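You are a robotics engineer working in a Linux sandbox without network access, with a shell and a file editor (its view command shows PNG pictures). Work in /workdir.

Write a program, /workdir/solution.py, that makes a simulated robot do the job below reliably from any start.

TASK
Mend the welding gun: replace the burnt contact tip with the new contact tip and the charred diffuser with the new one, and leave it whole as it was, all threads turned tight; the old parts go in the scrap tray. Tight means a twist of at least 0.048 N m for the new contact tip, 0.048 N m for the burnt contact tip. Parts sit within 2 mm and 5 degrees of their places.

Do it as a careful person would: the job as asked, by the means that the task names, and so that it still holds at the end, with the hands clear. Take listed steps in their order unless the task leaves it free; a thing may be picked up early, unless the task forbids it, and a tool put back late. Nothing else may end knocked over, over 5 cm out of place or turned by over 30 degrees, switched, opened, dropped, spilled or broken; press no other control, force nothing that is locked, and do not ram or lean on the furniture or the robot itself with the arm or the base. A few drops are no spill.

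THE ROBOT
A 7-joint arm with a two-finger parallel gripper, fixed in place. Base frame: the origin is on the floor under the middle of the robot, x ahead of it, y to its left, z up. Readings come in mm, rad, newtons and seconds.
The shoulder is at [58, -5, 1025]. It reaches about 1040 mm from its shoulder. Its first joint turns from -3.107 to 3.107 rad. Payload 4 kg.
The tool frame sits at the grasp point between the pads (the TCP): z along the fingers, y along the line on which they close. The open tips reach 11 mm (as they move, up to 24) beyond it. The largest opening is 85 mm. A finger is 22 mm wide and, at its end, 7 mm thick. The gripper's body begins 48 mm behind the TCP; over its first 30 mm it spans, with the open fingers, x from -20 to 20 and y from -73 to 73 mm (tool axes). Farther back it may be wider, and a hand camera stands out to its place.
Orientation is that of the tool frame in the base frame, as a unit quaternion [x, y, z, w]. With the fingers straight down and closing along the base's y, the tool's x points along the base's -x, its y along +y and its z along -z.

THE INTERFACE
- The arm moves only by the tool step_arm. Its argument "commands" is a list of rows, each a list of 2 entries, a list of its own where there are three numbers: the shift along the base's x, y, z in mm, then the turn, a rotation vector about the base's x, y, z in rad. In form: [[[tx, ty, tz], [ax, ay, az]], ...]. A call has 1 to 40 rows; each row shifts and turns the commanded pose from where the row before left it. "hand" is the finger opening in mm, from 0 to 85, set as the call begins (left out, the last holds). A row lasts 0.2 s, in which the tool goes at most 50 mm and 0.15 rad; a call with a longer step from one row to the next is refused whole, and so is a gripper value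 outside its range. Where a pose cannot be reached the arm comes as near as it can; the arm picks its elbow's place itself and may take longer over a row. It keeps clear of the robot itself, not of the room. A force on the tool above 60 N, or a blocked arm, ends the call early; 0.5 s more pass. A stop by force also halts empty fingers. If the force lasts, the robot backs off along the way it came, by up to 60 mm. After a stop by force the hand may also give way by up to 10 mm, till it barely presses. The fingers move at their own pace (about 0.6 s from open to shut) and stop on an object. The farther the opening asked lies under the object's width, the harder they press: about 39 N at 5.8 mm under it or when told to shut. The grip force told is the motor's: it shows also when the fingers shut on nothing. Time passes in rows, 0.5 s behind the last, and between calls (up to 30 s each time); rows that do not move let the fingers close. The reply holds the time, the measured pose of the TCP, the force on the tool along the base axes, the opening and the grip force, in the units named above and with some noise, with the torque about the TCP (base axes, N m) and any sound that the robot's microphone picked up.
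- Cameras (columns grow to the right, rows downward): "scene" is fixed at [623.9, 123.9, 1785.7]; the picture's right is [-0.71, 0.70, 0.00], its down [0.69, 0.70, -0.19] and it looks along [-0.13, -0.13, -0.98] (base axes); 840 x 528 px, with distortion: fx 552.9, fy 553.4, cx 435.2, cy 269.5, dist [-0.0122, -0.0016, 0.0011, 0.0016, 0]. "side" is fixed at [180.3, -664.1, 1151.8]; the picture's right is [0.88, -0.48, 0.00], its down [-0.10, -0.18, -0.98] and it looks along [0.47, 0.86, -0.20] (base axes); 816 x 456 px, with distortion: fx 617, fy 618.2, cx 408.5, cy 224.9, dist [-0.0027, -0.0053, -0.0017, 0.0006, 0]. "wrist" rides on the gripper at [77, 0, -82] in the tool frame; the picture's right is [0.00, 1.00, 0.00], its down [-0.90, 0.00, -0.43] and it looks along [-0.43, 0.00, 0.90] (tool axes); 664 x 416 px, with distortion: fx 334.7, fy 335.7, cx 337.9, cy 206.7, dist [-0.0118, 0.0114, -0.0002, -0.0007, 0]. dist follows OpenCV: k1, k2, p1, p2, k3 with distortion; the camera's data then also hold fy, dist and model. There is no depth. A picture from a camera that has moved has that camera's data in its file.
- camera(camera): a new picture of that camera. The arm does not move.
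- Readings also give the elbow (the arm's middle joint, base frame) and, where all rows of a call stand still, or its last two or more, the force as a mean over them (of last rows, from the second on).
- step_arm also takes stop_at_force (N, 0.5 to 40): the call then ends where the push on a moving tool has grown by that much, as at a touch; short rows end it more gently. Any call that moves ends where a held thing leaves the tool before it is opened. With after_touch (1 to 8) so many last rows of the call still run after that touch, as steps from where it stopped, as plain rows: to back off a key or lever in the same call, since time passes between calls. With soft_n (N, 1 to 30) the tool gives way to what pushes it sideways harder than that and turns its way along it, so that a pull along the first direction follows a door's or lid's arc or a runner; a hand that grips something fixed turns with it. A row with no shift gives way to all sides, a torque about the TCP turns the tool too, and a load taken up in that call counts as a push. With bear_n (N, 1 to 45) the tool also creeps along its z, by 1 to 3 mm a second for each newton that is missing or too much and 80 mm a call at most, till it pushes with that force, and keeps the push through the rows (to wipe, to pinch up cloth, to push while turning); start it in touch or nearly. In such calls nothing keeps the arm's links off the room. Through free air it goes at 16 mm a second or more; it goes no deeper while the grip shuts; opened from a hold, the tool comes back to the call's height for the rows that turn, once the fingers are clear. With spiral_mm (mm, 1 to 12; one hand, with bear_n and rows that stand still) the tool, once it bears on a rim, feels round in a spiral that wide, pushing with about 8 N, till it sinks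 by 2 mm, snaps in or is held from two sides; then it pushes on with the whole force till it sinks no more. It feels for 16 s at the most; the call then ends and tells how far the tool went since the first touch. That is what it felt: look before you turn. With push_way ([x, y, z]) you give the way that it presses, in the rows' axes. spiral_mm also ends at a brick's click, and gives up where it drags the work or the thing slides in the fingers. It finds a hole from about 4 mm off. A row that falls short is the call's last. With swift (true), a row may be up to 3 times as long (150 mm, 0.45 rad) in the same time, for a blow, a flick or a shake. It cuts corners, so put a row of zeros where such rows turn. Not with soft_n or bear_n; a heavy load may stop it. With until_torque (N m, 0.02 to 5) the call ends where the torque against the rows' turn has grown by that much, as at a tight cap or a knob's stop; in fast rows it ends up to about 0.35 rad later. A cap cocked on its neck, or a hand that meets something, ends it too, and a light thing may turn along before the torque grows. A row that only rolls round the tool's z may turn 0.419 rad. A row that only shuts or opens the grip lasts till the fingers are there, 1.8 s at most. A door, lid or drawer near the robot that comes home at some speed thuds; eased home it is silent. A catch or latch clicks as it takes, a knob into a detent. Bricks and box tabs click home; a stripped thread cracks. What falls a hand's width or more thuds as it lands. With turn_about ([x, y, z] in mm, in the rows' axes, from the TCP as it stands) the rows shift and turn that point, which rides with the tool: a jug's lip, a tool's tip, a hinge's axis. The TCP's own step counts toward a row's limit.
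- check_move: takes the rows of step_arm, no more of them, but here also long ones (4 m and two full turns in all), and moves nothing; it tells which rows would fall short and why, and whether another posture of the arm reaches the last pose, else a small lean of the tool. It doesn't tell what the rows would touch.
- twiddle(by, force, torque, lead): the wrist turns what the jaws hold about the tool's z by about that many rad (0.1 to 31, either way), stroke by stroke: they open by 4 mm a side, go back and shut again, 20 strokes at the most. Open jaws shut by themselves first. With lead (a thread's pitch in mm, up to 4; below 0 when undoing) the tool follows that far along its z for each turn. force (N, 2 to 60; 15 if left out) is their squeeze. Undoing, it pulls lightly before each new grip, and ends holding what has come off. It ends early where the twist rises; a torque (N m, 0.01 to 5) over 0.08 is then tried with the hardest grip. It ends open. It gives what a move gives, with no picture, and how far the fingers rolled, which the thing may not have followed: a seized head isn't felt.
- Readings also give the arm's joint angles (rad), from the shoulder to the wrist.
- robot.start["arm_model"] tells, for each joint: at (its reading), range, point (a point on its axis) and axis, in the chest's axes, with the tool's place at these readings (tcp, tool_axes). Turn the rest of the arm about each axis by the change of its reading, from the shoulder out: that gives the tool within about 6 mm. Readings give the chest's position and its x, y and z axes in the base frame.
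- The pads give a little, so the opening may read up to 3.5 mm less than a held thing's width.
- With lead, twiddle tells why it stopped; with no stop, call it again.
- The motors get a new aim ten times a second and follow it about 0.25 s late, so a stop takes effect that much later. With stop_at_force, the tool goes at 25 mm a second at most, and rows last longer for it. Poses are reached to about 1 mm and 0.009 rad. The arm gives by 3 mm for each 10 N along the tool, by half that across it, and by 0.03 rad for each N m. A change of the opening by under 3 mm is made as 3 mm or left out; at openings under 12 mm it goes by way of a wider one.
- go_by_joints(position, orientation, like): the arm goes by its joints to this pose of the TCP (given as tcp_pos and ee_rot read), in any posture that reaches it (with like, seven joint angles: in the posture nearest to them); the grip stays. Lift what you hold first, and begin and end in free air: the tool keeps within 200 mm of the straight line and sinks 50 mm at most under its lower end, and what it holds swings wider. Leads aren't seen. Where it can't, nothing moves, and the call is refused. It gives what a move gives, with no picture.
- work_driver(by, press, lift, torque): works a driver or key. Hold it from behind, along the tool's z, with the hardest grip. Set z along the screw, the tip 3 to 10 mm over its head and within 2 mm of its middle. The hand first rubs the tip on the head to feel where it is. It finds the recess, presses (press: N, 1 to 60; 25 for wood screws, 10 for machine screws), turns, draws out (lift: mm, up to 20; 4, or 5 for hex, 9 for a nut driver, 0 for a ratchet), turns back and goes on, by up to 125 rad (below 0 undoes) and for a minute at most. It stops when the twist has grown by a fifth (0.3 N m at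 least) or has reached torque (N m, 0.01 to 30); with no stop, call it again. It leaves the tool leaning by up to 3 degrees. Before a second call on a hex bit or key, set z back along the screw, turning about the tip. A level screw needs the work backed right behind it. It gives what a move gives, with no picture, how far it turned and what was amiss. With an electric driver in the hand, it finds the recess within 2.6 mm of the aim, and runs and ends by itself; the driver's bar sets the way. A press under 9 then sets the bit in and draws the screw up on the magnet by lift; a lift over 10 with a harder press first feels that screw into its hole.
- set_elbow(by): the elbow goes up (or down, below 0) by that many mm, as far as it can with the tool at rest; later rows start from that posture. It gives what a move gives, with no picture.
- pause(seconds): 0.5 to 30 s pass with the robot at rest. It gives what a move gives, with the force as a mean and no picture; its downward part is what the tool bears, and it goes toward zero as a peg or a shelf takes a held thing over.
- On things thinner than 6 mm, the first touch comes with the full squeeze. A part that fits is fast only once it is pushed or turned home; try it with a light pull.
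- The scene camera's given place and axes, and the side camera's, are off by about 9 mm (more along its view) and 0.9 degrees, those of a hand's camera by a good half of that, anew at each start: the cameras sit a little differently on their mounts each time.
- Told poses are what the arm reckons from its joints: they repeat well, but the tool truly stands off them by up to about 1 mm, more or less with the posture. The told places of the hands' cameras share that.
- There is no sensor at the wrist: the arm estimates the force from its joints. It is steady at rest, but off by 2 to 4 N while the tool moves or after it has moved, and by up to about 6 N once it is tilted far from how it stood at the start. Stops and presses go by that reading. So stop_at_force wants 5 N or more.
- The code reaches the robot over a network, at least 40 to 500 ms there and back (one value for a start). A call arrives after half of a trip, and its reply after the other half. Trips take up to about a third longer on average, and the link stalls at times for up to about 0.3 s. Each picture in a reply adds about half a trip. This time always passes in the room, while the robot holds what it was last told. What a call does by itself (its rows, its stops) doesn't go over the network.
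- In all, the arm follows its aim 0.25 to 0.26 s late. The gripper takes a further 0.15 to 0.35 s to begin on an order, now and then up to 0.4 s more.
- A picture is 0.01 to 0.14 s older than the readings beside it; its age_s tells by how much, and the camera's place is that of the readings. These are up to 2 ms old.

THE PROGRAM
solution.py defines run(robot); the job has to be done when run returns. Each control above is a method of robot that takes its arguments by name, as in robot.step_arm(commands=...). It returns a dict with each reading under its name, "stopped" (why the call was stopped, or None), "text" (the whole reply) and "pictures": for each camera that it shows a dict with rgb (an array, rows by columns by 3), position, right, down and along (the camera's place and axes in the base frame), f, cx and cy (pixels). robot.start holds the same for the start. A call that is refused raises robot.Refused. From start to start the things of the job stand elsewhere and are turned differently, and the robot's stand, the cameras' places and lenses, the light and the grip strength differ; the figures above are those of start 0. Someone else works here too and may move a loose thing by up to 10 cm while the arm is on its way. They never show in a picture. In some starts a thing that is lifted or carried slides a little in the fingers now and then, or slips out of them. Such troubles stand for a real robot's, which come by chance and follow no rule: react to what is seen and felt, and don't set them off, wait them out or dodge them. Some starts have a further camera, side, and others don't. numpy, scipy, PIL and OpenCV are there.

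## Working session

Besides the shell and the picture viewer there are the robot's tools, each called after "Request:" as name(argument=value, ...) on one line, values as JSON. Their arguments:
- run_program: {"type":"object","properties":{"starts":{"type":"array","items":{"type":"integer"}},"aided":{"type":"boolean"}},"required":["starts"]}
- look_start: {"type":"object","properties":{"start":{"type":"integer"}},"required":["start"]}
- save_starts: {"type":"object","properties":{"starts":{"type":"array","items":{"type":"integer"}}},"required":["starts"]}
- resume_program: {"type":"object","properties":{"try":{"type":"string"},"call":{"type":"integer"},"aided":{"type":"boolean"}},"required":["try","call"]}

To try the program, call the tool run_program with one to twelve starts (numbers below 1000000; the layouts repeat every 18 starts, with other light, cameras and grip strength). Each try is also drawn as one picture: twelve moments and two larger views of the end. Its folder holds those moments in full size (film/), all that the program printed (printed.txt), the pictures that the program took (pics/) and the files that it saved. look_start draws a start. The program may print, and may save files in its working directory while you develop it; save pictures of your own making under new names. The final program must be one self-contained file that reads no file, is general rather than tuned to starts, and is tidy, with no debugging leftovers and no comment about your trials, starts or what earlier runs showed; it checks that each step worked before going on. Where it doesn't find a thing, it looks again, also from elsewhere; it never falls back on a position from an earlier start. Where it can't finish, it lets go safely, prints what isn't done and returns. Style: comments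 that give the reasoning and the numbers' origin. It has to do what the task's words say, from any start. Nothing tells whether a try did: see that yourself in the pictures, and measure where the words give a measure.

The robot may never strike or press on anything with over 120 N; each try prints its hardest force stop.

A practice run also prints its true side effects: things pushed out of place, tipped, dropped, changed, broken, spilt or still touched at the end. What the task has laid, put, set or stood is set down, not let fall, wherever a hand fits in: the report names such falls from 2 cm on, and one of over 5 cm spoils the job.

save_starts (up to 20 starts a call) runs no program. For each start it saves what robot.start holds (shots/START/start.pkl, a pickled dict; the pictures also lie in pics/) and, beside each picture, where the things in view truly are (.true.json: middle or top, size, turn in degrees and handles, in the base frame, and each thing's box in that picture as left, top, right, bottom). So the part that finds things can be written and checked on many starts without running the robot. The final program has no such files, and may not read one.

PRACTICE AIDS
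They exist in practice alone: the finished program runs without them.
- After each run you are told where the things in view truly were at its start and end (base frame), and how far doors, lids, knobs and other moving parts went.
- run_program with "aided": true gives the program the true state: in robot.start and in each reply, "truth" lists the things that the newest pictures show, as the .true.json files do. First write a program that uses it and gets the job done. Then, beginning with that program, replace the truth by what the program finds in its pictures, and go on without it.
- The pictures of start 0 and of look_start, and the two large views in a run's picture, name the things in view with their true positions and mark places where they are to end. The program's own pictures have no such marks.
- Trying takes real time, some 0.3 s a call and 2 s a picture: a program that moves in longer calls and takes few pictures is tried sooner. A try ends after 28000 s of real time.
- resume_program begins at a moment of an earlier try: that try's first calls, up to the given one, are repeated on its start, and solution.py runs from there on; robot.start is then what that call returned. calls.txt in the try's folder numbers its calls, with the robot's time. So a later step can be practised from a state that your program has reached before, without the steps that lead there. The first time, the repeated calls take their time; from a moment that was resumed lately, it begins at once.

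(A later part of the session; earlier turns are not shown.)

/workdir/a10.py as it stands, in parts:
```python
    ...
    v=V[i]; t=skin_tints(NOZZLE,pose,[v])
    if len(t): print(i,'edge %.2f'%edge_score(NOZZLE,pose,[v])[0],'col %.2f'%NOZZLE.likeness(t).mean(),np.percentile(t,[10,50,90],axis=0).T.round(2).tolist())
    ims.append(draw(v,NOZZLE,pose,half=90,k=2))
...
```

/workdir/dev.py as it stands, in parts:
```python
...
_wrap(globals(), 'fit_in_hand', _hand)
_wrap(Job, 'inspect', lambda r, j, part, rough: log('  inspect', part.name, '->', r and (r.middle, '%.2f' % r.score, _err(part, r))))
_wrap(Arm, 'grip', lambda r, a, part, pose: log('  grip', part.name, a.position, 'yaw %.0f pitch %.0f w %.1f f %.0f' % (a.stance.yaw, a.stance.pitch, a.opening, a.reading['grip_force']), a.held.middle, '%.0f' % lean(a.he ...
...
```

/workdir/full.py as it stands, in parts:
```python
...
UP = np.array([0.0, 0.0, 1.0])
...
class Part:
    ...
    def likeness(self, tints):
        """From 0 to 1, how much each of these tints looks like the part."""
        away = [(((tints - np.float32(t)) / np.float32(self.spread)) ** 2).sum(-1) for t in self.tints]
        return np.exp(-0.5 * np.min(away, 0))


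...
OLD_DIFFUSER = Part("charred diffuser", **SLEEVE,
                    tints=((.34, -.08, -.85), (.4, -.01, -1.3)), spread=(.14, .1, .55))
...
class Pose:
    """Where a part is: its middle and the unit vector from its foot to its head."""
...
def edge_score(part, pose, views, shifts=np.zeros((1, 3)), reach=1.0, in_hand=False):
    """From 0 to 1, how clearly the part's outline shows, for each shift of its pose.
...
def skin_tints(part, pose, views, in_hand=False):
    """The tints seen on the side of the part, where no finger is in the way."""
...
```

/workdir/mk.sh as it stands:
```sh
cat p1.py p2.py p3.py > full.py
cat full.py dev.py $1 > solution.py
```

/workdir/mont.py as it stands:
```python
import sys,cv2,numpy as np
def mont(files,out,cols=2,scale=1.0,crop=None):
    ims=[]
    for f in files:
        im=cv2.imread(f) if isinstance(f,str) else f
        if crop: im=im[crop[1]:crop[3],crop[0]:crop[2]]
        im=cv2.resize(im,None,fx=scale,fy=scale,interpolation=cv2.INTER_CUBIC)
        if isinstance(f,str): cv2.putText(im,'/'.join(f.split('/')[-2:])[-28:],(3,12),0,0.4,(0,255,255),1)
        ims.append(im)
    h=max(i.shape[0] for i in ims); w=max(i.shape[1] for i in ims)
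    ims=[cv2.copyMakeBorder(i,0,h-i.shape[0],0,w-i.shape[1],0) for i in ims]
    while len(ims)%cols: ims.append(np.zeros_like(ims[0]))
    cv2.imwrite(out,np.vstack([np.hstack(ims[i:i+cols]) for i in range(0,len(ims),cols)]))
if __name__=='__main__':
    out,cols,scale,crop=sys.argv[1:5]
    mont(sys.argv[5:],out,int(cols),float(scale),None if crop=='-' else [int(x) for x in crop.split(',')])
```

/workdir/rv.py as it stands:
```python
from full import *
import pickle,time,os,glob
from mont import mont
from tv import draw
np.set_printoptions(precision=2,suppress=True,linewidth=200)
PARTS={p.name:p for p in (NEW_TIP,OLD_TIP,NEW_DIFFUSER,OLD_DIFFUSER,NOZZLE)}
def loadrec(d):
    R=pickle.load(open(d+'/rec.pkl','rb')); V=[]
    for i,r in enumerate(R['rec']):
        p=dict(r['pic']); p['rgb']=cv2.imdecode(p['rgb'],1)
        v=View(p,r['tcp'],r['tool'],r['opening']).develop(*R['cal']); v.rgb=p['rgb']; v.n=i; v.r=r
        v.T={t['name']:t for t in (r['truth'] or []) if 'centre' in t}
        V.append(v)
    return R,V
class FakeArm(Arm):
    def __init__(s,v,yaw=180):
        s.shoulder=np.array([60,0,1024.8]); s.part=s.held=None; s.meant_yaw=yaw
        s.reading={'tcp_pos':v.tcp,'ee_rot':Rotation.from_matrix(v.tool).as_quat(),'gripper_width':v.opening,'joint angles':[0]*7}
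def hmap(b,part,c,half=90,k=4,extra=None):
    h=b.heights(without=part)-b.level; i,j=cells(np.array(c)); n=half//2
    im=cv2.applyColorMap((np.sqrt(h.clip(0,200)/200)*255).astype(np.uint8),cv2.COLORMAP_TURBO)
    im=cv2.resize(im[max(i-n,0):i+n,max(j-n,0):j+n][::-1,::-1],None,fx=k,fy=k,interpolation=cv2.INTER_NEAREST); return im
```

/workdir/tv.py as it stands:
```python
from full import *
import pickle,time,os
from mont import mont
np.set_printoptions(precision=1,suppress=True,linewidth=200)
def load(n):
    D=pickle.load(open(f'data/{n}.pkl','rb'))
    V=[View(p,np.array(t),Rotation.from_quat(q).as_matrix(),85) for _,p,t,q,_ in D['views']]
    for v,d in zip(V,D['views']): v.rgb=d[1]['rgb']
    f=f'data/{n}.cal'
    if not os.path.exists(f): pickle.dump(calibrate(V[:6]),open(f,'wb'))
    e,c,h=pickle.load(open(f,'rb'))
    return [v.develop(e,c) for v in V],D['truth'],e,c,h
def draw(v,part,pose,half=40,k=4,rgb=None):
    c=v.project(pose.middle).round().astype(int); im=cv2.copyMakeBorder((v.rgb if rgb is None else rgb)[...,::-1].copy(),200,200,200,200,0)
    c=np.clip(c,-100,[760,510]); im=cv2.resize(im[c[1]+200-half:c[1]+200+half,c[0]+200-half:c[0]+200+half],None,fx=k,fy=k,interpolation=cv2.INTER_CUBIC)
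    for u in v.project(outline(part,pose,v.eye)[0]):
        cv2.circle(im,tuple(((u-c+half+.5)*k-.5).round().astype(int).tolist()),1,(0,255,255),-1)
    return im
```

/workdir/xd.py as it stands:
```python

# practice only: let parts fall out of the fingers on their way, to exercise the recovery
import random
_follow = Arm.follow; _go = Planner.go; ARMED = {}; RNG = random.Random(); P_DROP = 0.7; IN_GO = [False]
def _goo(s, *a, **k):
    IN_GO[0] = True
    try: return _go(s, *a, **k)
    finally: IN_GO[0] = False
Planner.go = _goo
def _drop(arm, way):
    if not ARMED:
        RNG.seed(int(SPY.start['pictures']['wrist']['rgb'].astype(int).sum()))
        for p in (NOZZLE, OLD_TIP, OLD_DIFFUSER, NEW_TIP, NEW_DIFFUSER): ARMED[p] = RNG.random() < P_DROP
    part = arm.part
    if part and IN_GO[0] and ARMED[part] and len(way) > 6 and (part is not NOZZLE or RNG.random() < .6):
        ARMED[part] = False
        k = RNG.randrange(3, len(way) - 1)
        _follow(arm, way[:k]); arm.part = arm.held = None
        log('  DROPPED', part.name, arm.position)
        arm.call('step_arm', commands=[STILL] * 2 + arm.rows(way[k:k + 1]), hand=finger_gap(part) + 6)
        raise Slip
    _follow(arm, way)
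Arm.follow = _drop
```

Request:
run_program(starts=[36,37,38,39,40,41,42,43,44,45], aided=true)

```text
start 36: the program crashed; ended at 420 s after 146 calls; force stops 0; side effects: none; picture: runs/025_start36/film.png
truly, at the start (base frame, mm): new diffuser middle [745.0, 43.0, 751.0], turned 163.0 degrees; new contact tip middle [564.0, 83.0, 746.0], turned -168.0 degrees; gas nozzle middle [680.0, 100.0, 874.0], turned -90.0 degrees; burnt contact tip middle [680.0, 100.0, 892.0], turned -90.0 degrees; scrap tray top [536.0, 230.0, 744.0], turned -111.0 degrees; scrap tray middle [536.0, 230.0, 754.0], turned -111.0 degrees
truly, at the end (base frame, mm): new diffuser middle [745.0, 43.0, 751.0], turned 163.0 degrees; new contact tip middle [564.0, 83.0, 746.0], turned -168.0 degrees; gas nozzle middle [594.0, -10.0, 778.0], turned -90.0 degrees; burnt contact tip middle [543.0, 254.0, 750.0], turned 119.0 degrees; charred diffuser middle [614.0, 63.0, 750.0], turned -28.0 degrees; scrap tray top [536.0, 230.0, 744.0], turned -111.0 degrees; scrap tray middle [536.0, 230.0, 754.0], turned -111.0 degrees; leaflet middle [908.0, -5.0, 873.0], turned -90.0 degrees
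cpu 22 elbow 1277 {'LOST': 2, 'take #': 4, 'thud': 2}
Traceback (most recent call last):
  File "solution.py", line 1654, in run
    _run(SPY)
    ~~~~^^^^^
  File "solution.py", line 1572, in run
    step()
    ~~~~^^
  File "solution.py", line 1545, in <lambda>
    ("scrap the charred diffuser", lambda: self.take_out(OLD_DIFFUSER)),
                                           ~~~~~~~~~~~~~^^^^^^^^^^^^^^
  File "solution.py", line 1534, in take_out
    self.scrap(part)
    ~~~~~~~~~~^^^^^^
  File "solution.py", line 1529, in scrap
    self.remove(part, self.put_in_tray, self.in_tray)
    ~~~~~~~~~~~^^^^^^^^^^^^^^^^^^^^^^^^^^^^^^^^^^^^^^
  File "solution.py", line 1617, in g
    r = f(*a, **k)
  File "solution.py", line 1500, in remove
    pose = self.locate(part)
  File "solution.py", line 1257, in locate
    pose = self.inspect(part, rough)
  File "solution.py", line 1617, in g
    r = f(*a, **k)
  File "solution.py", line 1238, in inspect
    return self.inspect(part, poses[0], again=False) if again else None
           ~~~~~~~~~~~~^^^^^^^^^^^^^^^^^^^^^^^^^^^^^
  File "solution.py", line 1618, in g
    if after: after(r, *a, **k)
              ~~~~~^^^^^^^^^^^^
TypeError: <lambda>() got an unexpected keyword argument 'again'

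start 37: the program crashed; ended at 606 s after 275 calls; force stops 0; side effects: wg old diffuser was dropped, not set down; picture: runs/025_start37/film.png
truly, at the start (base frame, mm): new diffuser middle [469.0, 187.0, 751.0], turned -17.0 degrees; new contact tip middle [563.0, -20.0, 746.0], turned 77.0 degrees; gas nozzle middle [630.0, 150.0, 874.0], turned -90.0 degrees; burnt contact tip middle [630.0, 150.0, 892.0], turned -90.0 degrees; scrap tray top [473.0, 341.0, 744.0], turned -82.0 degrees; scrap tray middle [473.0, 341.0, 754.0], turned -82.0 degrees
truly, at the end (base frame, mm): new diffuser middle [630.0, 150.0, 869.0], turned -122.0 degrees; new contact tip middle [594.0, 110.0, 746.0], turned -154.0 degrees; gas nozzle middle [556.0, 123.0, 778.0], turned -90.0 degrees; burnt contact tip middle [469.0, 368.0, 762.0], turned -14.0 degrees; charred diffuser middle [620.0, 166.0, 759.0], turned -92.0 degrees; scrap tray top [473.0, 341.0, 744.0], turned -82.0 degrees; leaflet middle [899.0, 175.0, 873.0], turned -90.0 degrees; scrap tray middle [473.0, 341.0, 754.0], turned -82.0 degrees
cpu 48 elbow 1068 {'LOST': 4, 'LOOK_OVER': 3, '-> None': 5, 'take #': 6, 'thud': 4}
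Traceback (most recent call last):
  File "solution.py", line 1654, in run
    _run(SPY)
    ~~~~^^^^^
  File "solution.py", line 1572, in run
    step()
    ~~~~^^
  File "solution.py", line 1547, in <lambda>
    ("screw in the new tip", lambda: self.install(NEW_TIP, self.screw_tight)),
                                     ~~~~~~~~~~~~^^^^^^^^^^^^^^^^^^^^^^^^^^^
  File "solution.py", line 1617, in g
    r = f(*a, **k)
  File "solution.py", line 1507, in install
    pose = self.locate(part)
  File "solution.py", line 1257, in locate
    pose = self.inspect(part, rough)
  File "solution.py", line 1617, in g
    r = f(*a, **k)
  File "solution.py", line 1238, in inspect
    return self.inspect(part, poses[0], again=False) if again else None
           ~~~~~~~~~~~~^^^^^^^^^^^^^^^^^^^^^^^^^^^^^
  File "solution.py", line 1618, in g
    if after: after(r, *a, **k)
              ~~~~~^^^^^^^^^^^^
TypeError: <lambda>() got an unexpected keyword argument 'again'

start 38: the program crashed; ended at 113 s after 54 calls; force stops 0; side effects: none; picture: runs/025_start38/film.png
truly, at the start (base frame, mm): new diffuser middle [578.0, 32.0, 751.0], turned -156.0 degrees; new contact tip middle [424.0, 119.0, 746.0], turned -176.0 degrees; gas nozzle middle [530.0, 100.0, 874.0], turned -90.0 degrees; burnt contact tip middle [530.0, 100.0, 892.0], turned -90.0 degrees; scrap tray top [391.0, 339.0, 744.0], turned -80.0 degrees
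truly, at the end (base frame, mm): new diffuser middle [578.0, 32.0, 751.0], turned -156.0 degrees; new contact tip middle [424.0, 119.0, 746.0], turned -176.0 degrees; gas nozzle middle [420.0, 68.0, 753.0], turned -94.0 degrees; burnt contact tip middle [530.0, 100.0, 892.0], turned -90.0 degrees; charred diffuser middle [530.0, 100.0, 869.0], turned -90.0 degrees; scrap tray top [391.0, 339.0, 744.0], turned -80.0 degrees; scrap tray middle [391.0, 339.0, 754.0], turned -80.0 degrees; leaflet middle [798.0, 165.0, 873.0], turned -96.0 degrees
cpu 17 elbow 1301 {'LOST': 1, 'take #': 1, 'thud': 1}
Traceback (most recent call last):
  File "solution.py", line 1654, in run
    _run(SPY)
    ~~~~^^^^^
  File "solution.py", line 1572, in run
    step()
    ~~~~^^
  File "solution.py", line 1543, in <lambda>
    lambda: self.remove(NOZZLE, self.park, lambda pose: not self.bench.on_gun(pose))),
            ~~~~~~~~~~~^^^^^^^^^^^^^^^^^^^^^^^^^^^^^^^^^^^^^^^^^^^^^^^^^^^^^^^^^^^^^
  File "solution.py", line 1617, in g
    r = f(*a, **k)
  File "solution.py", line 1500, in remove
    pose = self.locate(part)
  File "solution.py", line 1257, in locate
    pose = self.inspect(part, rough)
  File "solution.py", line 1617, in g
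    r = f(*a, **k)
  File "solution.py", line 1238, in inspect
    return self.inspect(part, poses[0], again=False) if again else None
           ~~~~~~~~~~~~^^^^^^^^^^^^^^^^^^^^^^^^^^^^^
  File "solution.py", line 1618, in g
    if after: after(r, *a, **k)
              ~~~~~^^^^^^^^^^^^
TypeError: <lambda>() got an unexpected keyword argument 'again'

start 39: the program crashed; ended at 402 s after 150 calls; force stops 0; side effects: wg old diffuser was dropped, not set down; wg old tip was dropped, not set down; picture: runs/025_start39/film.png
truly, at the start (base frame, mm): new diffuser middle [618.0, -77.0, 751.0], turned -88.0 degrees; new contact tip middle [545.0, -10.0, 746.0], turned -74.0 degrees; gas nozzle middle [680.0, 200.0, 874.0], turned -90.0 degrees; burnt contact tip middle [680.0, 200.0, 892.0], turned -90.0 degrees; scrap tray top [564.0, 454.0, 744.0], turned -118.0 degrees
truly, at the end (base frame, mm): new diffuser middle [680.0, 200.0, 869.0], turned -89.0 degrees; new contact tip middle [580.0, 31.0, 746.0], turned -3.0 degrees; gas nozzle middle [571.0, 113.0, 778.0], turned -90.0 degrees; burnt contact tip middle [577.0, 434.0, 762.0], turned -128.0 degrees; charred diffuser middle [550.0, 425.0, 755.0], turned -119.0 degrees; scrap tray top [564.0, 454.0, 744.0], turned -118.0 degrees; leaflet middle [888.0, 172.0, 873.0], turned -81.0 degrees; scrap tray middle [564.0, 454.0, 754.0], turned -118.0 degrees
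cpu 27 elbow 1199 {'LOST': 3, 'take #': 5, 'thud': 2}
Traceback (most recent call last):
  File "solution.py", line 1654, in run
    _run(SPY)
    ~~~~^^^^^
  File "solution.py", line 1572, in run
    step()
    ~~~~^^
  File "solution.py", line 1547, in <lambda>
    ("screw in the new tip", lambda: self.install(NEW_TIP, self.screw_tight)),
                                     ~~~~~~~~~~~~^^^^^^^^^^^^^^^^^^^^^^^^^^^
  File "solution.py", line 1617, in g
    r = f(*a, **k)
  File "solution.py", line 1507, in install
    pose = self.locate(part)
  File "solution.py", line 1257, in locate
    pose = self.inspect(part, rough)
  File "solution.py", line 1617, in g
    r = f(*a, **k)
  File "solution.py", line 1238, in inspect
    return self.inspect(part, poses[0], again=False) if again else None
           ~~~~~~~~~~~~^^^^^^^^^^^^^^^^^^^^^^^^^^^^^
  File "solution.py", line 1618, in g
    if after: after(r, *a, **k)
              ~~~~~^^^^^^^^^^^^
TypeError: <lambda>() got an unexpected keyword argument 'again'

start 40: the program crashed; ended at 107 s after 52 calls; force stops 0; side effects: none; picture: runs/025_start40/film.png
truly, at the start (base frame, mm): new diffuser middle [585.0, 191.0, 751.0], turned -30.0 degrees; new contact tip middle [722.0, 109.0, 746.0], turned -97.0 degrees; gas nozzle middle [680.0, 200.0, 874.0], turned -90.0 degrees; burnt contact tip middle [680.0, 200.0, 892.0], turned -90.0 degrees; scrap tray top [549.0, 457.0, 744.0], turned -70.0 degrees
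truly, at the end (base frame, mm): new diffuser middle [585.0, 191.0, 751.0], turned -30.0 degrees; new contact tip middle [722.0, 109.0, 746.0], turned -97.0 degrees; gas nozzle middle [584.0, 151.0, 753.0], turned -139.0 degrees; scrap tray top [549.0, 457.0, 744.0], turned -70.0 degrees; scrap tray middle [549.0, 457.0, 754.0], turned -70.0 degrees; leaflet middle [922.0, 141.0, 873.0], turned -72.0 degrees
cpu 17 elbow 1253 {'LOST': 1, 'take #': 1}
Traceback (most recent call last):
  File "solution.py", line 1654, in run
    _run(SPY)
    ~~~~^^^^^
  File "solution.py", line 1572, in run
    step()
    ~~~~^^
  File "solution.py", line 1543, in <lambda>
    lambda: self.remove(NOZZLE, self.park, lambda pose: not self.bench.on_gun(pose))),
            ~~~~~~~~~~~^^^^^^^^^^^^^^^^^^^^^^^^^^^^^^^^^^^^^^^^^^^^^^^^^^^^^^^^^^^^^
  File "solution.py", line 1617, in g
    r = f(*a, **k)
  File "solution.py", line 1500, in remove
    pose = self.locate(part)
  File "solution.py", line 1257, in locate
    pose = self.inspect(part, rough)
  File "solution.py", line 1617, in g
    r = f(*a, **k)
  File "solution.py", line 1238, in inspect
    return self.inspect(part, poses[0], again=False) if again else None
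           ~~~~~~~~~~~~^^^^^^^^^^^^^^^^^^^^^^^^^^^^^
  File "solution.py", line 1618, in g
    if after: after(r, *a, **k)
              ~~~~~^^^^^^^^^^^^
TypeError: <lambda>() got an unexpected keyword argument 'again'

start 41: the program crashed; ended at 553 s after 206 calls; force stops 0; side effects: none; picture: runs/025_start41/film.png
truly, at the start (base frame, mm): new diffuser middle [588.0, 121.0, 751.0], turned -69.0 degrees; new contact tip middle [559.0, 261.0, 746.0], turned 158.0 degrees; gas nozzle middle [630.0, 200.0, 874.0], turned -90.0 degrees; burnt contact tip middle [630.0, 200.0, 892.0], turned -90.0 degrees; scrap tray top [481.0, 454.0, 744.0], turned -94.0 degrees
truly, at the end (base frame, mm): new diffuser middle [630.0, 200.0, 869.0], turned -63.0 degrees; new contact tip middle [512.0, 122.0, 746.0], turned -40.0 degrees; gas nozzle middle [500.0, 147.0, 778.0], turned -90.0 degrees; burnt contact tip middle [477.0, 482.0, 750.0], turned -90.0 degrees; charred diffuser middle [480.0, 425.0, 755.0], turned -90.0 degrees; scrap tray top [481.0, 454.0, 744.0], turned -94.0 degrees; scrap tray middle [481.0, 454.0, 754.0], turned -94.0 degrees; leaflet middle [901.0, 236.0, 873.0], turned -85.0 degrees
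cpu 31 elbow 1249 {'LOST': 2, 'take #': 6, 'thud': 2}
Traceback (most recent call last):
  File "solution.py", line 1654, in run
    _run(SPY)
    ~~~~^^^^^
  File "solution.py", line 1572, in run
    step()
    ~~~~^^
  File "solution.py", line 1547, in <lambda>
    ("screw in the new tip", lambda: self.install(NEW_TIP, self.screw_tight)),
                                     ~~~~~~~~~~~~^^^^^^^^^^^^^^^^^^^^^^^^^^^
  File "solution.py", line 1617, in g
    r = f(*a, **k)
  File "solution.py", line 1507, in install
    pose = self.locate(part)
  File "solution.py", line 1257, in locate
    pose = self.inspect(part, rough)
  File "solution.py", line 1617, in g
    r = f(*a, **k)
  File "solution.py", line 1238, in inspect
    return self.inspect(part, poses[0], again=False) if again else None
           ~~~~~~~~~~~~^^^^^^^^^^^^^^^^^^^^^^^^^^^^^
  File "solution.py", line 1618, in g
    if after: after(r, *a, **k)
              ~~~~~^^^^^^^^^^^^
TypeError: <lambda>() got an unexpected keyword argument 'again'

start 42: the program crashed; ended at 323 s after 104 calls; force stops 0; side effects: wg old tip was dropped, not set down; picture: runs/025_start42/film.png
truly, at the start (base frame, mm): new diffuser middle [640.0, -186.0, 751.0], turned 20.0 degrees; new contact tip middle [678.0, -111.0, 746.0], turned -70.0 degrees; gas nozzle middle [580.0, 50.0, 874.0], turned -90.0 degrees; burnt contact tip middle [580.0, 50.0, 892.0], turned -90.0 degrees; scrap tray top [446.0, 172.0, 744.0], turned -70.0 degrees; scrap tray middle [446.0, 172.0, 754.0], turned -70.0 degrees
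truly, at the end (base frame, mm): new diffuser middle [640.0, -186.0, 751.0], turned 20.0 degrees; new contact tip middle [678.0, -111.0, 746.0], turned -70.0 degrees; gas nozzle middle [489.0, -57.0, 778.0], turned -90.0 degrees; burnt contact tip middle [492.0, 77.0, 746.0], turned 119.0 degrees; charred diffuser middle [580.0, 50.0, 869.0], turned -120.0 degrees; scrap tray top [446.0, 172.0, 744.0], turned -70.0 degrees; scrap tray middle [446.0, 172.0, 754.0], turned -70.0 degrees; leaflet middle [857.0, 76.0, 873.0], turned -97.0 degrees
cpu 20 elbow 1332 {'LOST': 2, 'left the tool': 1, 'take #': 3, 'thud': 1}
Traceback (most recent call last):
  File "solution.py", line 1654, in run
    _run(SPY)
    ~~~~^^^^^
  File "solution.py", line 1572, in run
    step()
    ~~~~^^
  File "solution.py", line 1544, in <lambda>
    ("scrap the burnt tip", lambda: self.take_out(OLD_TIP)),
                                    ~~~~~~~~~~~~~^^^^^^^^^
  File "solution.py", line 1534, in take_out
    self.scrap(part)
    ~~~~~~~~~~^^^^^^
  File "solution.py", line 1529, in scrap
    self.remove(part, self.put_in_tray, self.in_tray)
    ~~~~~~~~~~~^^^^^^^^^^^^^^^^^^^^^^^^^^^^^^^^^^^^^^
  File "solution.py", line 1617, in g
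    r = f(*a, **k)
  File "solution.py", line 1500, in remove
    pose = self.locate(part)
  File "solution.py", line 1257, in locate
    pose = self.inspect(part, rough)
  File "solution.py", line 1617, in g
    r = f(*a, **k)
  File "solution.py", line 1238, in inspect
    return self.inspect(part, poses[0], again=False) if again else None
           ~~~~~~~~~~~~^^^^^^^^^^^^^^^^^^^^^^^^^^^^^
  File "solution.py", line 1618, in g
    if after: after(r, *a, **k)
              ~~~~~^^^^^^^^^^^^
TypeError: <lambda>() got an unexpected keyword argument 'again'

start 43: the program crashed; ended at 337 s after 104 calls; force stops 0; side effects: wg old diffuser was dropped, not set down; picture: runs/025_start43/film.png
truly, at the start (base frame, mm): new diffuser middle [604.0, 110.0, 751.0], turned -149.0 degrees; new contact tip middle [669.0, 8.0, 746.0], turned 93.0 degrees; gas nozzle middle [530.0, 50.0, 874.0], turned -90.0 degrees; burnt contact tip middle [530.0, 50.0, 892.0], turned -90.0 degrees; scrap tray top [388.0, 257.0, 744.0], turned -102.0 degrees
truly, at the end (base frame, mm): new diffuser middle [604.0, 110.0, 751.0], turned -149.0 degrees; new contact tip middle [669.0, 8.0, 746.0], turned 93.0 degrees; gas nozzle middle [410.0, -24.0, 778.0], turned -90.0 degrees; burnt contact tip middle [394.0, 278.0, 762.0], turned -136.0 degrees; charred diffuser middle [478.0, 117.0, 750.0], turned -150.0 degrees; scrap tray top [388.0, 257.0, 744.0], turned -102.0 degrees; scrap tray middle [388.0, 257.0, 754.0], turned -102.0 degrees; leaflet middle [861.0, 99.0, 873.0], turned -90.0 degrees
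cpu 22 elbow 1312 {'LOST': 1, 'take #': 3, 'thud': 1}
Traceback (most recent call last):
  File "solution.py", line 1654, in run
    _run(SPY)
    ~~~~^^^^^
  File "solution.py", line 1572, in run
    step()
    ~~~~^^
  File "solution.py", line 1545, in <lambda>
    ("scrap the charred diffuser", lambda: self.take_out(OLD_DIFFUSER)),
                                           ~~~~~~~~~~~~~^^^^^^^^^^^^^^
  File "solution.py", line 1534, in take_out
    self.scrap(part)
    ~~~~~~~~~~^^^^^^
  File "solution.py", line 1529, in scrap
    self.remove(part, self.put_in_tray, self.in_tray)
    ~~~~~~~~~~~^^^^^^^^^^^^^^^^^^^^^^^^^^^^^^^^^^^^^^
  File "solution.py", line 1617, in g
    r = f(*a, **k)
  File "solution.py", line 1500, in remove
    pose = self.locate(part)
  File "solution.py", line 1257, in locate
    pose = self.inspect(part, rough)
  File "solution.py", line 1617, in g
    r = f(*a, **k)
  File "solution.py", line 1238, in inspect
    return self.inspect(part, poses[0], again=False) if again else None
           ~~~~~~~~~~~~^^^^^^^^^^^^^^^^^^^^^^^^^^^^^
  File "solution.py", line 1618, in g
    if after: after(r, *a, **k)
              ~~~~~^^^^^^^^^^^^
TypeError: <lambda>() got an unexpected keyword argument 'again'

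start 44: the program crashed; ended at 337 s after 115 calls; force stops 0; side effects: wg old tip was dropped, not set down; picture: runs/025_start44/film.png
truly, at the start (base frame, mm): new diffuser middle [566.0, 145.0, 751.0], turned 140.0 degrees; new contact tip middle [495.0, 184.0, 746.0], turned 39.0 degrees; gas nozzle middle [580.0, 250.0, 874.0], turned -90.0 degrees; burnt contact tip middle [580.0, 250.0, 892.0], turned -90.0 degrees; scrap tray top [450.0, 336.0, 744.0], turned -77.0 degrees; leaflet middle [801.0, 191.0, 873.0], turned -80.0 degrees; scrap tray middle [450.0, 336.0, 754.0], turned -77.0 degrees
truly, at the end (base frame, mm): new diffuser middle [566.0, 145.0, 751.0], turned 140.0 degrees; new contact tip middle [495.0, 184.0, 746.0], turned 39.0 degrees; gas nozzle middle [496.0, 88.0, 778.0], turned -90.0 degrees; burnt contact tip middle [529.0, 247.0, 746.0], turned -2.0 degrees; charred diffuser middle [580.0, 250.0, 869.0], turned -90.0 degrees; scrap tray top [450.0, 336.0, 744.0], turned -77.0 degrees; scrap tray middle [450.0, 336.0, 754.0], turned -77.0 degrees; leaflet middle [801.0, 191.0, 873.0], turned -80.0 degrees
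cpu 34 elbow 1287 {'LOST': 1, 'take #': 2, 'thud': 1}
Traceback (most recent call last):
  File "solution.py", line 1654, in run
    _run(SPY)
    ~~~~^^^^^
  File "solution.py", line 1572, in run
    step()
    ~~~~^^
  File "solution.py", line 1544, in <lambda>
    ("scrap the burnt tip", lambda: self.take_out(OLD_TIP)),
                                    ~~~~~~~~~~~~~^^^^^^^^^
  File "solution.py", line 1534, in take_out
    self.scrap(part)
    ~~~~~~~~~~^^^^^^
  File "solution.py", line 1529, in scrap
    self.remove(part, self.put_in_tray, self.in_tray)
    ~~~~~~~~~~~^^^^^^^^^^^^^^^^^^^^^^^^^^^^^^^^^^^^^^
  File "solution.py", line 1617, in g
    r = f(*a, **k)
  File "solution.py", line 1500, in remove
    pose = self.locate(part)
  File "solution.py", line 1257, in locate
    pose = self.inspect(part, rough)
  File "solution.py", line 1617, in g
    r = f(*a, **k)
  File "solution.py", line 1238, in inspect
    return self.inspect(part, poses[0], again=False) if again else None
           ~~~~~~~~~~~~^^^^^^^^^^^^^^^^^^^^^^^^^^^^^
  File "solution.py", line 1618, in g
    if after: after(r, *a, **k)
              ~~~~~^^^^^^^^^^^^
TypeError: <lambda>() got an unexpected keyword argument 'again'

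start 45: the program ran to its end; ended at 919 s after 380 calls; force stops 0; side effects: wg old tip was dropped, not set down; picture: runs/025_start45/film.png
truly, at the start (base frame, mm): new diffuser middle [542.0, 8.0, 751.0], turned 83.0 degrees; new contact tip middle [603.0, -33.0, 746.0], turned -169.0 degrees; gas nozzle middle [630.0, 50.0, 874.0], turned -90.0 degrees; burnt contact tip middle [630.0, 50.0, 892.0], turned -90.0 degrees; scrap tray top [487.0, 306.0, 744.0], turned -107.0 degrees
truly, at the end (base frame, mm): new diffuser middle [630.0, 50.0, 869.0], turned 85.0 degrees; new contact tip middle [630.0, 50.0, 892.0], turned 99.0 degrees; gas nozzle middle [630.0, 50.0, 874.0], turned -177.0 degrees; burnt contact tip middle [475.0, 335.0, 750.0], turned -158.0 degrees; charred diffuser middle [476.0, 280.0, 755.0], turned -91.0 degrees; scrap tray top [488.0, 307.0, 744.0], turned -107.0 degrees; scrap tray middle [488.0, 307.0, 754.0], turned -107.0 degrees
Stopped: the gas nozzle won't go home. Not done: press the nozzle home; see that the old parts are in the tray.
cpu 62 elbow 1058 {'LOST': 9, 'LOOK_OVER': 1, 'left the tool': 1, '-> None': 1, 'take #': 14, 'snap': 1, 'thud': 1}
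```

```bash
cd /workdir && sed -i "s/lambda r, j, part, rough: log('  inspect'/lambda r, j, part, rough, **k: log('  inspect'/" dev.py; grep -v "twiddle" runs/025_start45/log.txt | sed -n '/install.*gas nozzle/,$p' | cut -c1-230; echo; grep -v "twiddle" runs/025_start37/log.txt | sed -n '/remove.*charred/,$p' | cut -c1-230 | head -70
```

```text
install #194 596s gas nozzle
   search gas nozzle [32, 33] [([510.0, 123.0, 778.0], 'S1', (0.39)), ([505.0, 110.0, 752.0], 'L52', (0.11)), ([605.0, 140.0, 760.0], 'L-91', (0.03))] 
  inspect gas nozzle -> (array([510.4, 122.7, 777.8]), '0.39', ' err [-0.6 -0.3 -0.2] tilt 0')
take #200 605s gas nozzle
   refine gas nozzle [34] [510.6 122.6 777.8] d [ 0.2 -0.1  0. ] 0.38  err [-0.4 -0.4 -0.2] tilt 0
  grip gas nozzle [510.5 122.5 796. ] yaw 240 pitch 0 w 25.3 f 45 [ 0.2  0.  18.2] -0
put_on #207 620s
   #209 622s step_arm {} [560.7, 92.3, 920.4] F [-1.9, -1.4, 0.4] w 0.0 stopped in row 7: the held thing left the tool
LOST #209 622s gas nozzle
   #211 626s pause {'seconds': 2} [560.6, 92.4, 920.2] F [-2.0, -1.3, 0.5] w 38.7 
   search gas nozzle [35, 36] [([469.0, 177.0, 752.0], 'L29', (0.27)), ([471.0, 171.0, 778.0], 'S1', (0.09)), ([653.0, 111.0, 786.0], 'S1', (0.04))] 
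  inspect gas nozzle -> None
LOOK_OVER #219 639s
   search gas nozzle [37, 38, 39, 40, 41, 42] [([466.0, 183.0, 752.0], 'L40', (0.38)), ([848.0, 186.0, 752.0], 'L-114', (0.33)), ([477.0, 191.0, 778.0], 'S-1', (0.25))] 
   search gas nozzle [43, 44] [([465.0, 182.0, 752.0], 'L40', (0.34)), ([371.0, 189.0, 752.0], 'L102', (0.13)), ([374.0, 234.0, 778.0], 'S1', (0.11))] 
  inspect gas nozzle -> (array([465.5, 182.5, 752.3]), '0.34', ' err [-0.5 -0.5 -0.7] tilt 90')
take #243 682s gas nozzle
   refine gas nozzle [45] [465.4 182.6 752.3] d [-0.1  0.1  0. ] 0.27  err [-0.6 -0.4 -0.7] tilt 90
LOST #247 690s gas nozzle
   #249 694s pause {'seconds': 2} [467.6, 183.6, 807.8] F [-1.1, -0.9, -0.5] w 39.6 
   search gas nozzle [46, 47] [([466.0, 182.0, 752.0], 'L40', (0.33)), ([378.0, 90.0, 752.0], 'L91', (0.17)), ([366.0, 215.0, 752.0], 'L106', (0.14))] 
  inspect gas nozzle -> (array([465.7, 182.5, 752.3]), '0.33', ' err [-0.3 -0.5 -0.7] tilt 90')
take #256 703s gas nozzle
   refine gas nozzle [48] [464.8 182.8 752.3] d [-0.9  0.3  0. ] 0.28  err [-1.2 -0.2 -0.7] tilt 90
LOST #260 712s gas nozzle
   #262 716s pause {'seconds': 2} [466.8, 183.4, 807.7] F [-1.3, -1.9, 0.2] w 38.7 
   search gas nozzle [49, 50] [([466.0, 183.0, 752.0], 'L41', (0.32)), ([366.0, 215.0, 752.0], 'L104', (0.15)), ([459.0, 181.0, 778.0], 'S-1', (0.12))] 
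  inspect gas nozzle -> (array([466. , 182.6, 752.3]), '0.32', ' err [-0.  -0.4 -0.7] tilt 90')
take #269 725s gas nozzle
   refine gas nozzle [51] [465.  182.5 752.3] d [-1.  -0.1  0. ] 0.28  err [-1.  -0.5 -0.7] tilt 90
LOST #273 733s gas nozzle
   #275 737s pause {'seconds': 2} [467.0, 183.8, 807.7] F [-2.1, -0.4, 0.7] w 39.2 
   search gas nozzle [52, 53] [([466.0, 182.0, 752.0], 'L40', (0.32)), ([366.0, 215.0, 752.0], 'L104', (0.15)), ([459.0, 180.0, 778.0], 'S-1', (0.12))] 
  inspect gas nozzle -> (array([465.9, 182.3, 752.3]), '0.32', ' err [-0.1 -0.7 -0.7] tilt 90')
take #282 746s gas nozzle
   refine gas nozzle [54] [465.1 182.8 752.3] d [-0.8  0.5  0. ] 0.29  err [-0.9 -0.2 -0.7] tilt 90
LOST #286 755s gas nozzle
   #288 759s pause {'seconds': 2} [467.2, 182.9, 807.5] F [-0.7, 0.2, -1.2] w 39.6 
   search gas nozzle [55, 56] [([466.0, 182.0, 752.0], 'L40', (0.33)), ([366.0, 215.0, 752.0], 'L104', (0.15)), ([458.0, 180.0, 778.0], 'S-1', (0.13))] 
  inspect gas nozzle -> (array([465.6, 182.4, 752.3]), '0.33', ' err [-0.4 -0.6 -0.7] tilt 90')
take #295 768s gas nozzle
   refine gas nozzle [57] [465.  182.6 752.3] d [-0.6  0.2  0. ] 0.29  err [-1.  -0.4 -0.7] tilt 90
LOST #299 776s gas nozzle
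   #301 780s pause {'seconds': 2} [467.5, 183.4, 806.7] F [-1.5, -0.5, -1.8] w 38.7 
   search gas nozzle [58, 59] [([466.0, 182.0, 752.0], 'L40', (0.32)), ([378.0, 89.0, 752.0], 'L91', (0.17)), ([366.0, 215.0, 752.0], 'L104', (0.15))] 
  inspect gas nozzle -> (array([465.6, 182.4, 752.3]), '0.32', ' err [-0.4 -0.6 -0.7] tilt 90')
take #308 789s gas nozzle
   refine gas nozzle [60] [465.2 182.6 752.3] d [-0.4  0.2  0. ] 0.29  err [-0.8 -0.4 -0.7] tilt 90
LOST #312 798s gas nozzle
   #314 802s pause {'seconds': 2} [467.8, 183.5, 807.6] F [-1.0, 1.2, 1.2] w 39.2 
   search gas nozzle [61, 62] [([466.0, 182.0, 752.0], 'L40', (0.33)), ([367.0, 215.0, 752.0], 'L104', (0.15)), ([400.0, 298.0, 752.0], 'L71', (0.14))] 
  inspect gas nozzle -> (array([465.7, 182.2, 752.3]), '0.33', ' err [-0.3 -0.8 -0.7] tilt 90')
take #321 811s gas nozzle
   refine gas nozzle [63] [465.  182.5 752.3] d [-0.7  0.3  0. ] 0.27  err [-1.  -0.5 -0.7] tilt 90
LOST #325 819s gas nozzle
   #327 823s pause {'seconds': 2} [467.1, 183.2, 807.8] F [-1.0, 0.3, -1.4] w 39.6 
   search gas nozzle [64, 65] [([466.0, 182.0, 752.0], 'L40', (0.33)), ([367.0, 215.0, 752.0], 'L104', (0.15)), ([459.0, 180.0, 778.0], 'S-1', (0.13))] 
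  inspect gas nozzle -> (array([465.8, 182.3, 752.3]), '0.33', ' err [-0.2 -0.7 -0.7] tilt 90')
take #334 832s gas nozzle
   refine gas nozzle [66] [465.5 182.6 752.3] d [-0.4  0.3  0. ] 0.30  err [-0.5 -0.4 -0.7] tilt 90
  grip gas nozzle [466.7 183.8 769.4] yaw 220 pitch 0 w 25.5 f 45 [-1.7  0.  17.1] 90
put_on #349 856s
   in hand gas nozzle 67 exp [-1.7  0.  17.1] 89.9 got [-1.9  0.  17. ] 90.8 0.31 true [-1.3 -0.4 15.9] 0
  carry -> (array([630.1,  33.1, 875.5]), 270, -91) [-0.7  1.3 -0.7  1.  -0.7  1.6  2.1]
   #355 870s step_arm {'stop_at_force': 7} [630.1, 33.0, 888.5] F [-2.7, 2.2, -2.7] w 25.5 stopped in row 23: touch
   #356 872s step_arm {'bear_n': 12} [629.8, 32.8, 881.8] F [-6.1, 1.5, 10.6] w 25.5 
   refine gas nozzle [68, 69] [630.   48.5 881.8] d [-0.1 -1.6  8. ] 0.33  err [-0.  -0.5  0.8] tilt 2
  inspect gas nozzle -> (array([630. ,  48.5, 881.8]), '0.33', ' err [-0.  -0.5  0.8] tilt 2')
press_home #367 891s
  grip gas nozzle [630.9  49.9 900.3] yaw 180 pitch -0 w 25.5 f 45 [-0.9 -0.  18.5] 0
   #374 906s step_arm {'bear_n': 14} [631.5, 50.0, 894.4] F [-1.2, -1.1, 8.6] w 25.3 
   #375 909s step_arm {'bear_n': 17} [631.6, 50.1, 891.1] F [-5.1, 0.4, 18.8] w 25.3 heard: snap
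   #376 912s step_arm {'bear_n': 17} [631.9, 50.2, 888.7] F [-2.8, -1.0, 15.3] w 25.3 
withdraw #378 916s

remove #72 261s charred diffuser
take #72 261s charred diffuser
  grip charred diffuser [629.9 149.9 885.8] yaw 240 pitch 0 w 18.7 f 40 [ 0.   0.  15.9] -0
put_in_tray #83 281s
  DROPPED charred diffuser [612.  171.4 964.6]
   #86 284s step_arm {'hand': 39.0} [595.2, 190.7, 962.5] F [0.7, -1.2, 0.5] w 38.9 heard: thud
LOST #86 284s charred diffuser
   #88 288s pause {'seconds': 2} [595.7, 192.2, 961.7] F [0.0, -0.4, 1.0] w 32.8 
   search charred diffuser [15, 16] [([469.0, 188.0, 750.0], 'L-50', (0.12)), ([470.0, 187.0, 752.0], 'S1', (0.11)), ([558.0, 121.0, 750.0], 'L-8', (0.1))] 
  inspect charred diffuser -> None
LOOK_OVER #96 302s
   search charred diffuser [17, 18, 19, 20, 21, 22] [([561.0, -18.0, 752.0], 'S1', (0.19)), ([566.0, -26.0, 750.0], 'L175', (0.14)), ([468.0, 187.0, 750.0], 'L8', (0.12))] 
   search charred diffuser [23, 24] [([643.0, -80.0, 750.0], 'L-1', (0.23)), ([642.0, 1.0, 750.0], 'L1', (0.14)), ([641.0, -78.0, 752.0], 'S1', (0.11))] 
  inspect charred diffuser -> None
LOOK_OVER #120 342s
   search charred diffuser [25, 26, 27, 28, 29, 30, 31] [([563.0, -20.0, 752.0], 'S1', (0.18)), ([563.0, -20.0, 752.0], 'S1', (0.18)), ([564.0, -24.0, 750.0], 'L-161', (0.13))] 
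   search charred diffuser [32, 33] [([642.0, 1.0, 750.0], 'L-1', (0.15)), ([555.0, 115.0, 750.0], 'L-4', (0.11)), ([641.0, -3.0, 752.0], 'S1', (0.09))] 
  inspect charred diffuser -> None
   refine charred diffuser [34, 35] [630.3 150.2 864.9] d [ 0.3  0.3 -5. ] 0.00  err [ 10.3 -15.8 105.9] tilt 0
  inspect charred diffuser -> None
install #153 396s new diffuser
   search new diffuser [36, 37] [([469.0, 187.0, 752.0], 'S1', (0.53)), ([468.0, 188.0, 750.0], 'L160', (0.21)), ([373.0, 150.0, 750.0], 'L2', (0.2))] holes 0.36/-0.02
  inspect new diffuser -> (array([468.9, 187.3, 751.9]), '0.53', ' err [-0.1  0.3  0.9] tilt 0')
take #159 406s new diffuser
   refine new diffuser [38] [468.7 187.4 751.9] d [-0.3  0.   0. ] 0.51  err [-0.3  0.4  0.9] tilt 0
  grip new diffuser [468.5 186.8 767.6] yaw 330 pitch 0 w 19.4 f 40 [ 0.2  0.  15.7] -0
put_on #170 423s
  DROPPED new diffuser [569.6 163.2 945.6]
   #173 427s step_arm {'hand': 39.0} [589.8, 159.2, 963.3] F [-0.8, -0.3, 1.5] w 39.2 heard: thud
LOST #173 427s new diffuser
   #175 431s pause {'seconds': 2} [589.7, 159.5, 963.3] F [-1.0, -0.3, 1.5] w 33.1 
   search new diffuser [39, 40] [([559.0, 193.0, 752.0], 'S1', (0.24)), ([564.0, 194.0, 750.0], 'L118', (0.21)), ([566.0, 196.0, 752.0], 'S1', (0.19))] holes 0.02/-0.05
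  inspect new diffuser -> None
LOOK_OVER #182 439s
   search new diffuser [41, 42, 43, 44, 45, 46] [([559.0, 193.0, 752.0], 'S1', (0.32)), ([564.0, 194.0, 750.0], 'L121', (0.27)), ([812.0, -26.0, 750.0], 'L6', (0.21))] holes 0.01/-0.01
   search new diffuser [47, 48] [([563.0, 194.0, 750.0], 'L32', (0.36)), ([561.0, 193.0, 752.0], 'S1', (0.24)), ([555.0, 123.0, 750.0], 'L9', (0.14))] holes 0.72/0.01
  inspect new diffuser -> (array([562.7, 194.4, 750.4]), '0.36', ' err [-0.3  0.4  0.4] tilt 90')
take #207 483s new diffuser
   refine new diffuser [49] [562.8 194.8 750.4] d [0.1 0.3 0. ] 0.37  err [-0.2  0.8  0.4] tilt 90
  grip new diffuser [559.  192.5 767.2] yaw 213 pitch -0 w 19.1 f 41 [ 4.4  0.  16.8] 90
put_on #218 502s
   in hand new diffuser 50 exp [ 4.4  0.  16.8] 90.1 got [ 3.4  0.  17.6] 87.5 0.38 true [ 3.  -0.6 18. ] 0
  carry -> (array([630. , 132.1, 867.2]), 270, -87) [-0.6  1.4 -0.8  1.2 -0.7  1.3  2.2]
   #227 518s step_arm {'stop_at_force': 7} [630.2, 132.4, 870.3] F [-0.9, 1.0, 1.0] w 19.1 stopped in row 12: touch
   #228 520s step_arm {'bear_n': 5} [630.2, 132.4, 870.2] F [-1.4, 0.5, 4.1] w 19.1 
   refine new diffuser [51, 52] [630.1 150.3 869.6] d [ 0.1  0.4 -0.3] 0.48  err [0.1 0.3 0.6] tilt 0
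  inspect new diffuser -> (array([630.1, 150.3, 869.6]), '0.48', ' err [0.1 0.3 0.6] tilt 0')
install #239 539s new contact tip
   search new contact tip [53, 54] [([563.0, -20.0, 747.0], 'L-103', (0.52)), ([563.0, -27.0, 759.0], 'S1', (0.25)), ([562.0, -31.0, 759.0], 'S1', (0.24))] 
  inspect new contact tip -> (array([562.6, -19.9, 746.9]), '0.52', ' err [-0.4  0.1  0.9] tilt 90')
take #245 549s new contact tip
   refine new contact tip [55] [562.6 -19.8 746.9] d [-0.1  0.2  0. ] 0.57  err [-0.4  0.2  0.9] tilt 90
  grip new contact tip [561.5 -23.5 767.5] yaw 77 pitch 0 w 11.9 f 40 [-3.9 -0.  20.6] 90
put_on #255 564s
  DROPPED new contact tip [586.7 157.4 965.8]
   #258 570s step_arm {'hand': 32} [591.0, 159.2, 970.1] F [0.5, 1.1, -0.5] w 31.7 heard: thud
LOST #258 570s new contact tip
   #260 574s pause {'seconds': 2} [590.8, 159.6, 969.8] F [1.1, 1.0, -0.4] w 25.6 
   search new contact tip [56, 57] [([594.0, 110.0, 747.0], 'L-64', (0.56)), ([593.0, 113.0, 759.0], 'S1', (0.36)), ([590.0, 120.0, 759.0], 'S-1', (0.34))] 
   search new contact tip [58, 59] [([595.0, 109.0, 747.0], 'L-65', (0.53)), ([599.0, 99.0, 759.0], 'S1', (0.32)), ([651.0, 6.0, 747.0], 'L-180', (0.22))] 
```

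```bash
cd /workdir && cat > a13.py <<'E'
from rv import *
R,V=loadrec('runs/025_start37'); part=OLD_DIFFUSER
pose=Pose(np.array([620,166,759.]),UP)
ims=[]
for i in (15,16,17,18,19,20,21,22,34,35,39,40):
    v=V[i]; t=skin_tints(part,pose,[v])
    if len(t): print(i,v.T.get(part.name,{}).get('tilt'),'edge %.2f'%edge_score(part,pose,[v])[0],'col %.2f'%part.likeness(t).mean(),np.percentile(t,[10,50,90],axis=0).T.round(2).tolist())
    ims.append(draw(v,part,pose,half=80,k=2))
mont(ims,'v/a.png',4)
print(R['bench'])
E
python3 a13.py
```

```text
15 0 edge 0.50 col 0.51 [[0.23, 0.28, 0.3], [-0.02, 0.03, 0.08], [-0.94, -0.87, -0.64]]
16 0 edge 0.52 col 0.47 [[0.22, 0.28, 0.31], [-0.02, 0.05, 0.12], [-1.2, -1.07, -0.95]]
17 0 edge 0.62 col 0.73 [[0.26, 0.3, 0.34], [-0.07, -0.02, 0.03], [-1.39, -1.3, -1.03]]
18 0 edge 0.63 col 0.59 [[0.22, 0.29, 0.32], [-0.03, 0.02, 0.1], [-1.25, -1.03, -0.78]]
19 0 edge 0.62 col 0.65 [[0.25, 0.3, 0.34], [-0.02, 0.01, 0.07], [-1.18, -1.06, -0.94]]
20 0 edge 0.52 col 0.22 [[0.21, 0.25, 0.27], [0.05, 0.08, 0.12], [-0.71, -0.63, -0.51]]
21 0 edge 0.60 col 0.55 [[0.24, 0.27, 0.29], [-0.01, 0.01, 0.06], [-0.99, -0.84, -0.6]]
22 0 edge 0.56 col 0.56 [[0.24, 0.29, 0.31], [-0.02, 0.01, 0.06], [-1.09, -0.71, -0.42]]
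34 0 edge 0.35 col 0.57 [[0.2, 0.28, 0.32], [-0.03, 0.02, 0.07], [-1.18, -1.1, -0.95]]
35 0 edge 0.30 col 0.00 [[0.13, 0.14, 0.14], [0.12, 0.16, 0.16], [0.0, 0.35, 0.67]]
39 0 edge 0.57 col 0.54 [[0.21, 0.26, 0.31], [-0.04, 0.01, 0.08], [-1.09, -0.78, -0.63]]
40 0 edge 0.58 col 0.59 [[0.21, 0.28, 0.32], [-0.05, -0.01, 0.07], [-1.34, -1.0, -0.77]]
(np.float64(740.8773573847554), (array([629.97, 149.87, 740.88]), 89), (array([464.  , 334.  , 740.88]), 0))
```

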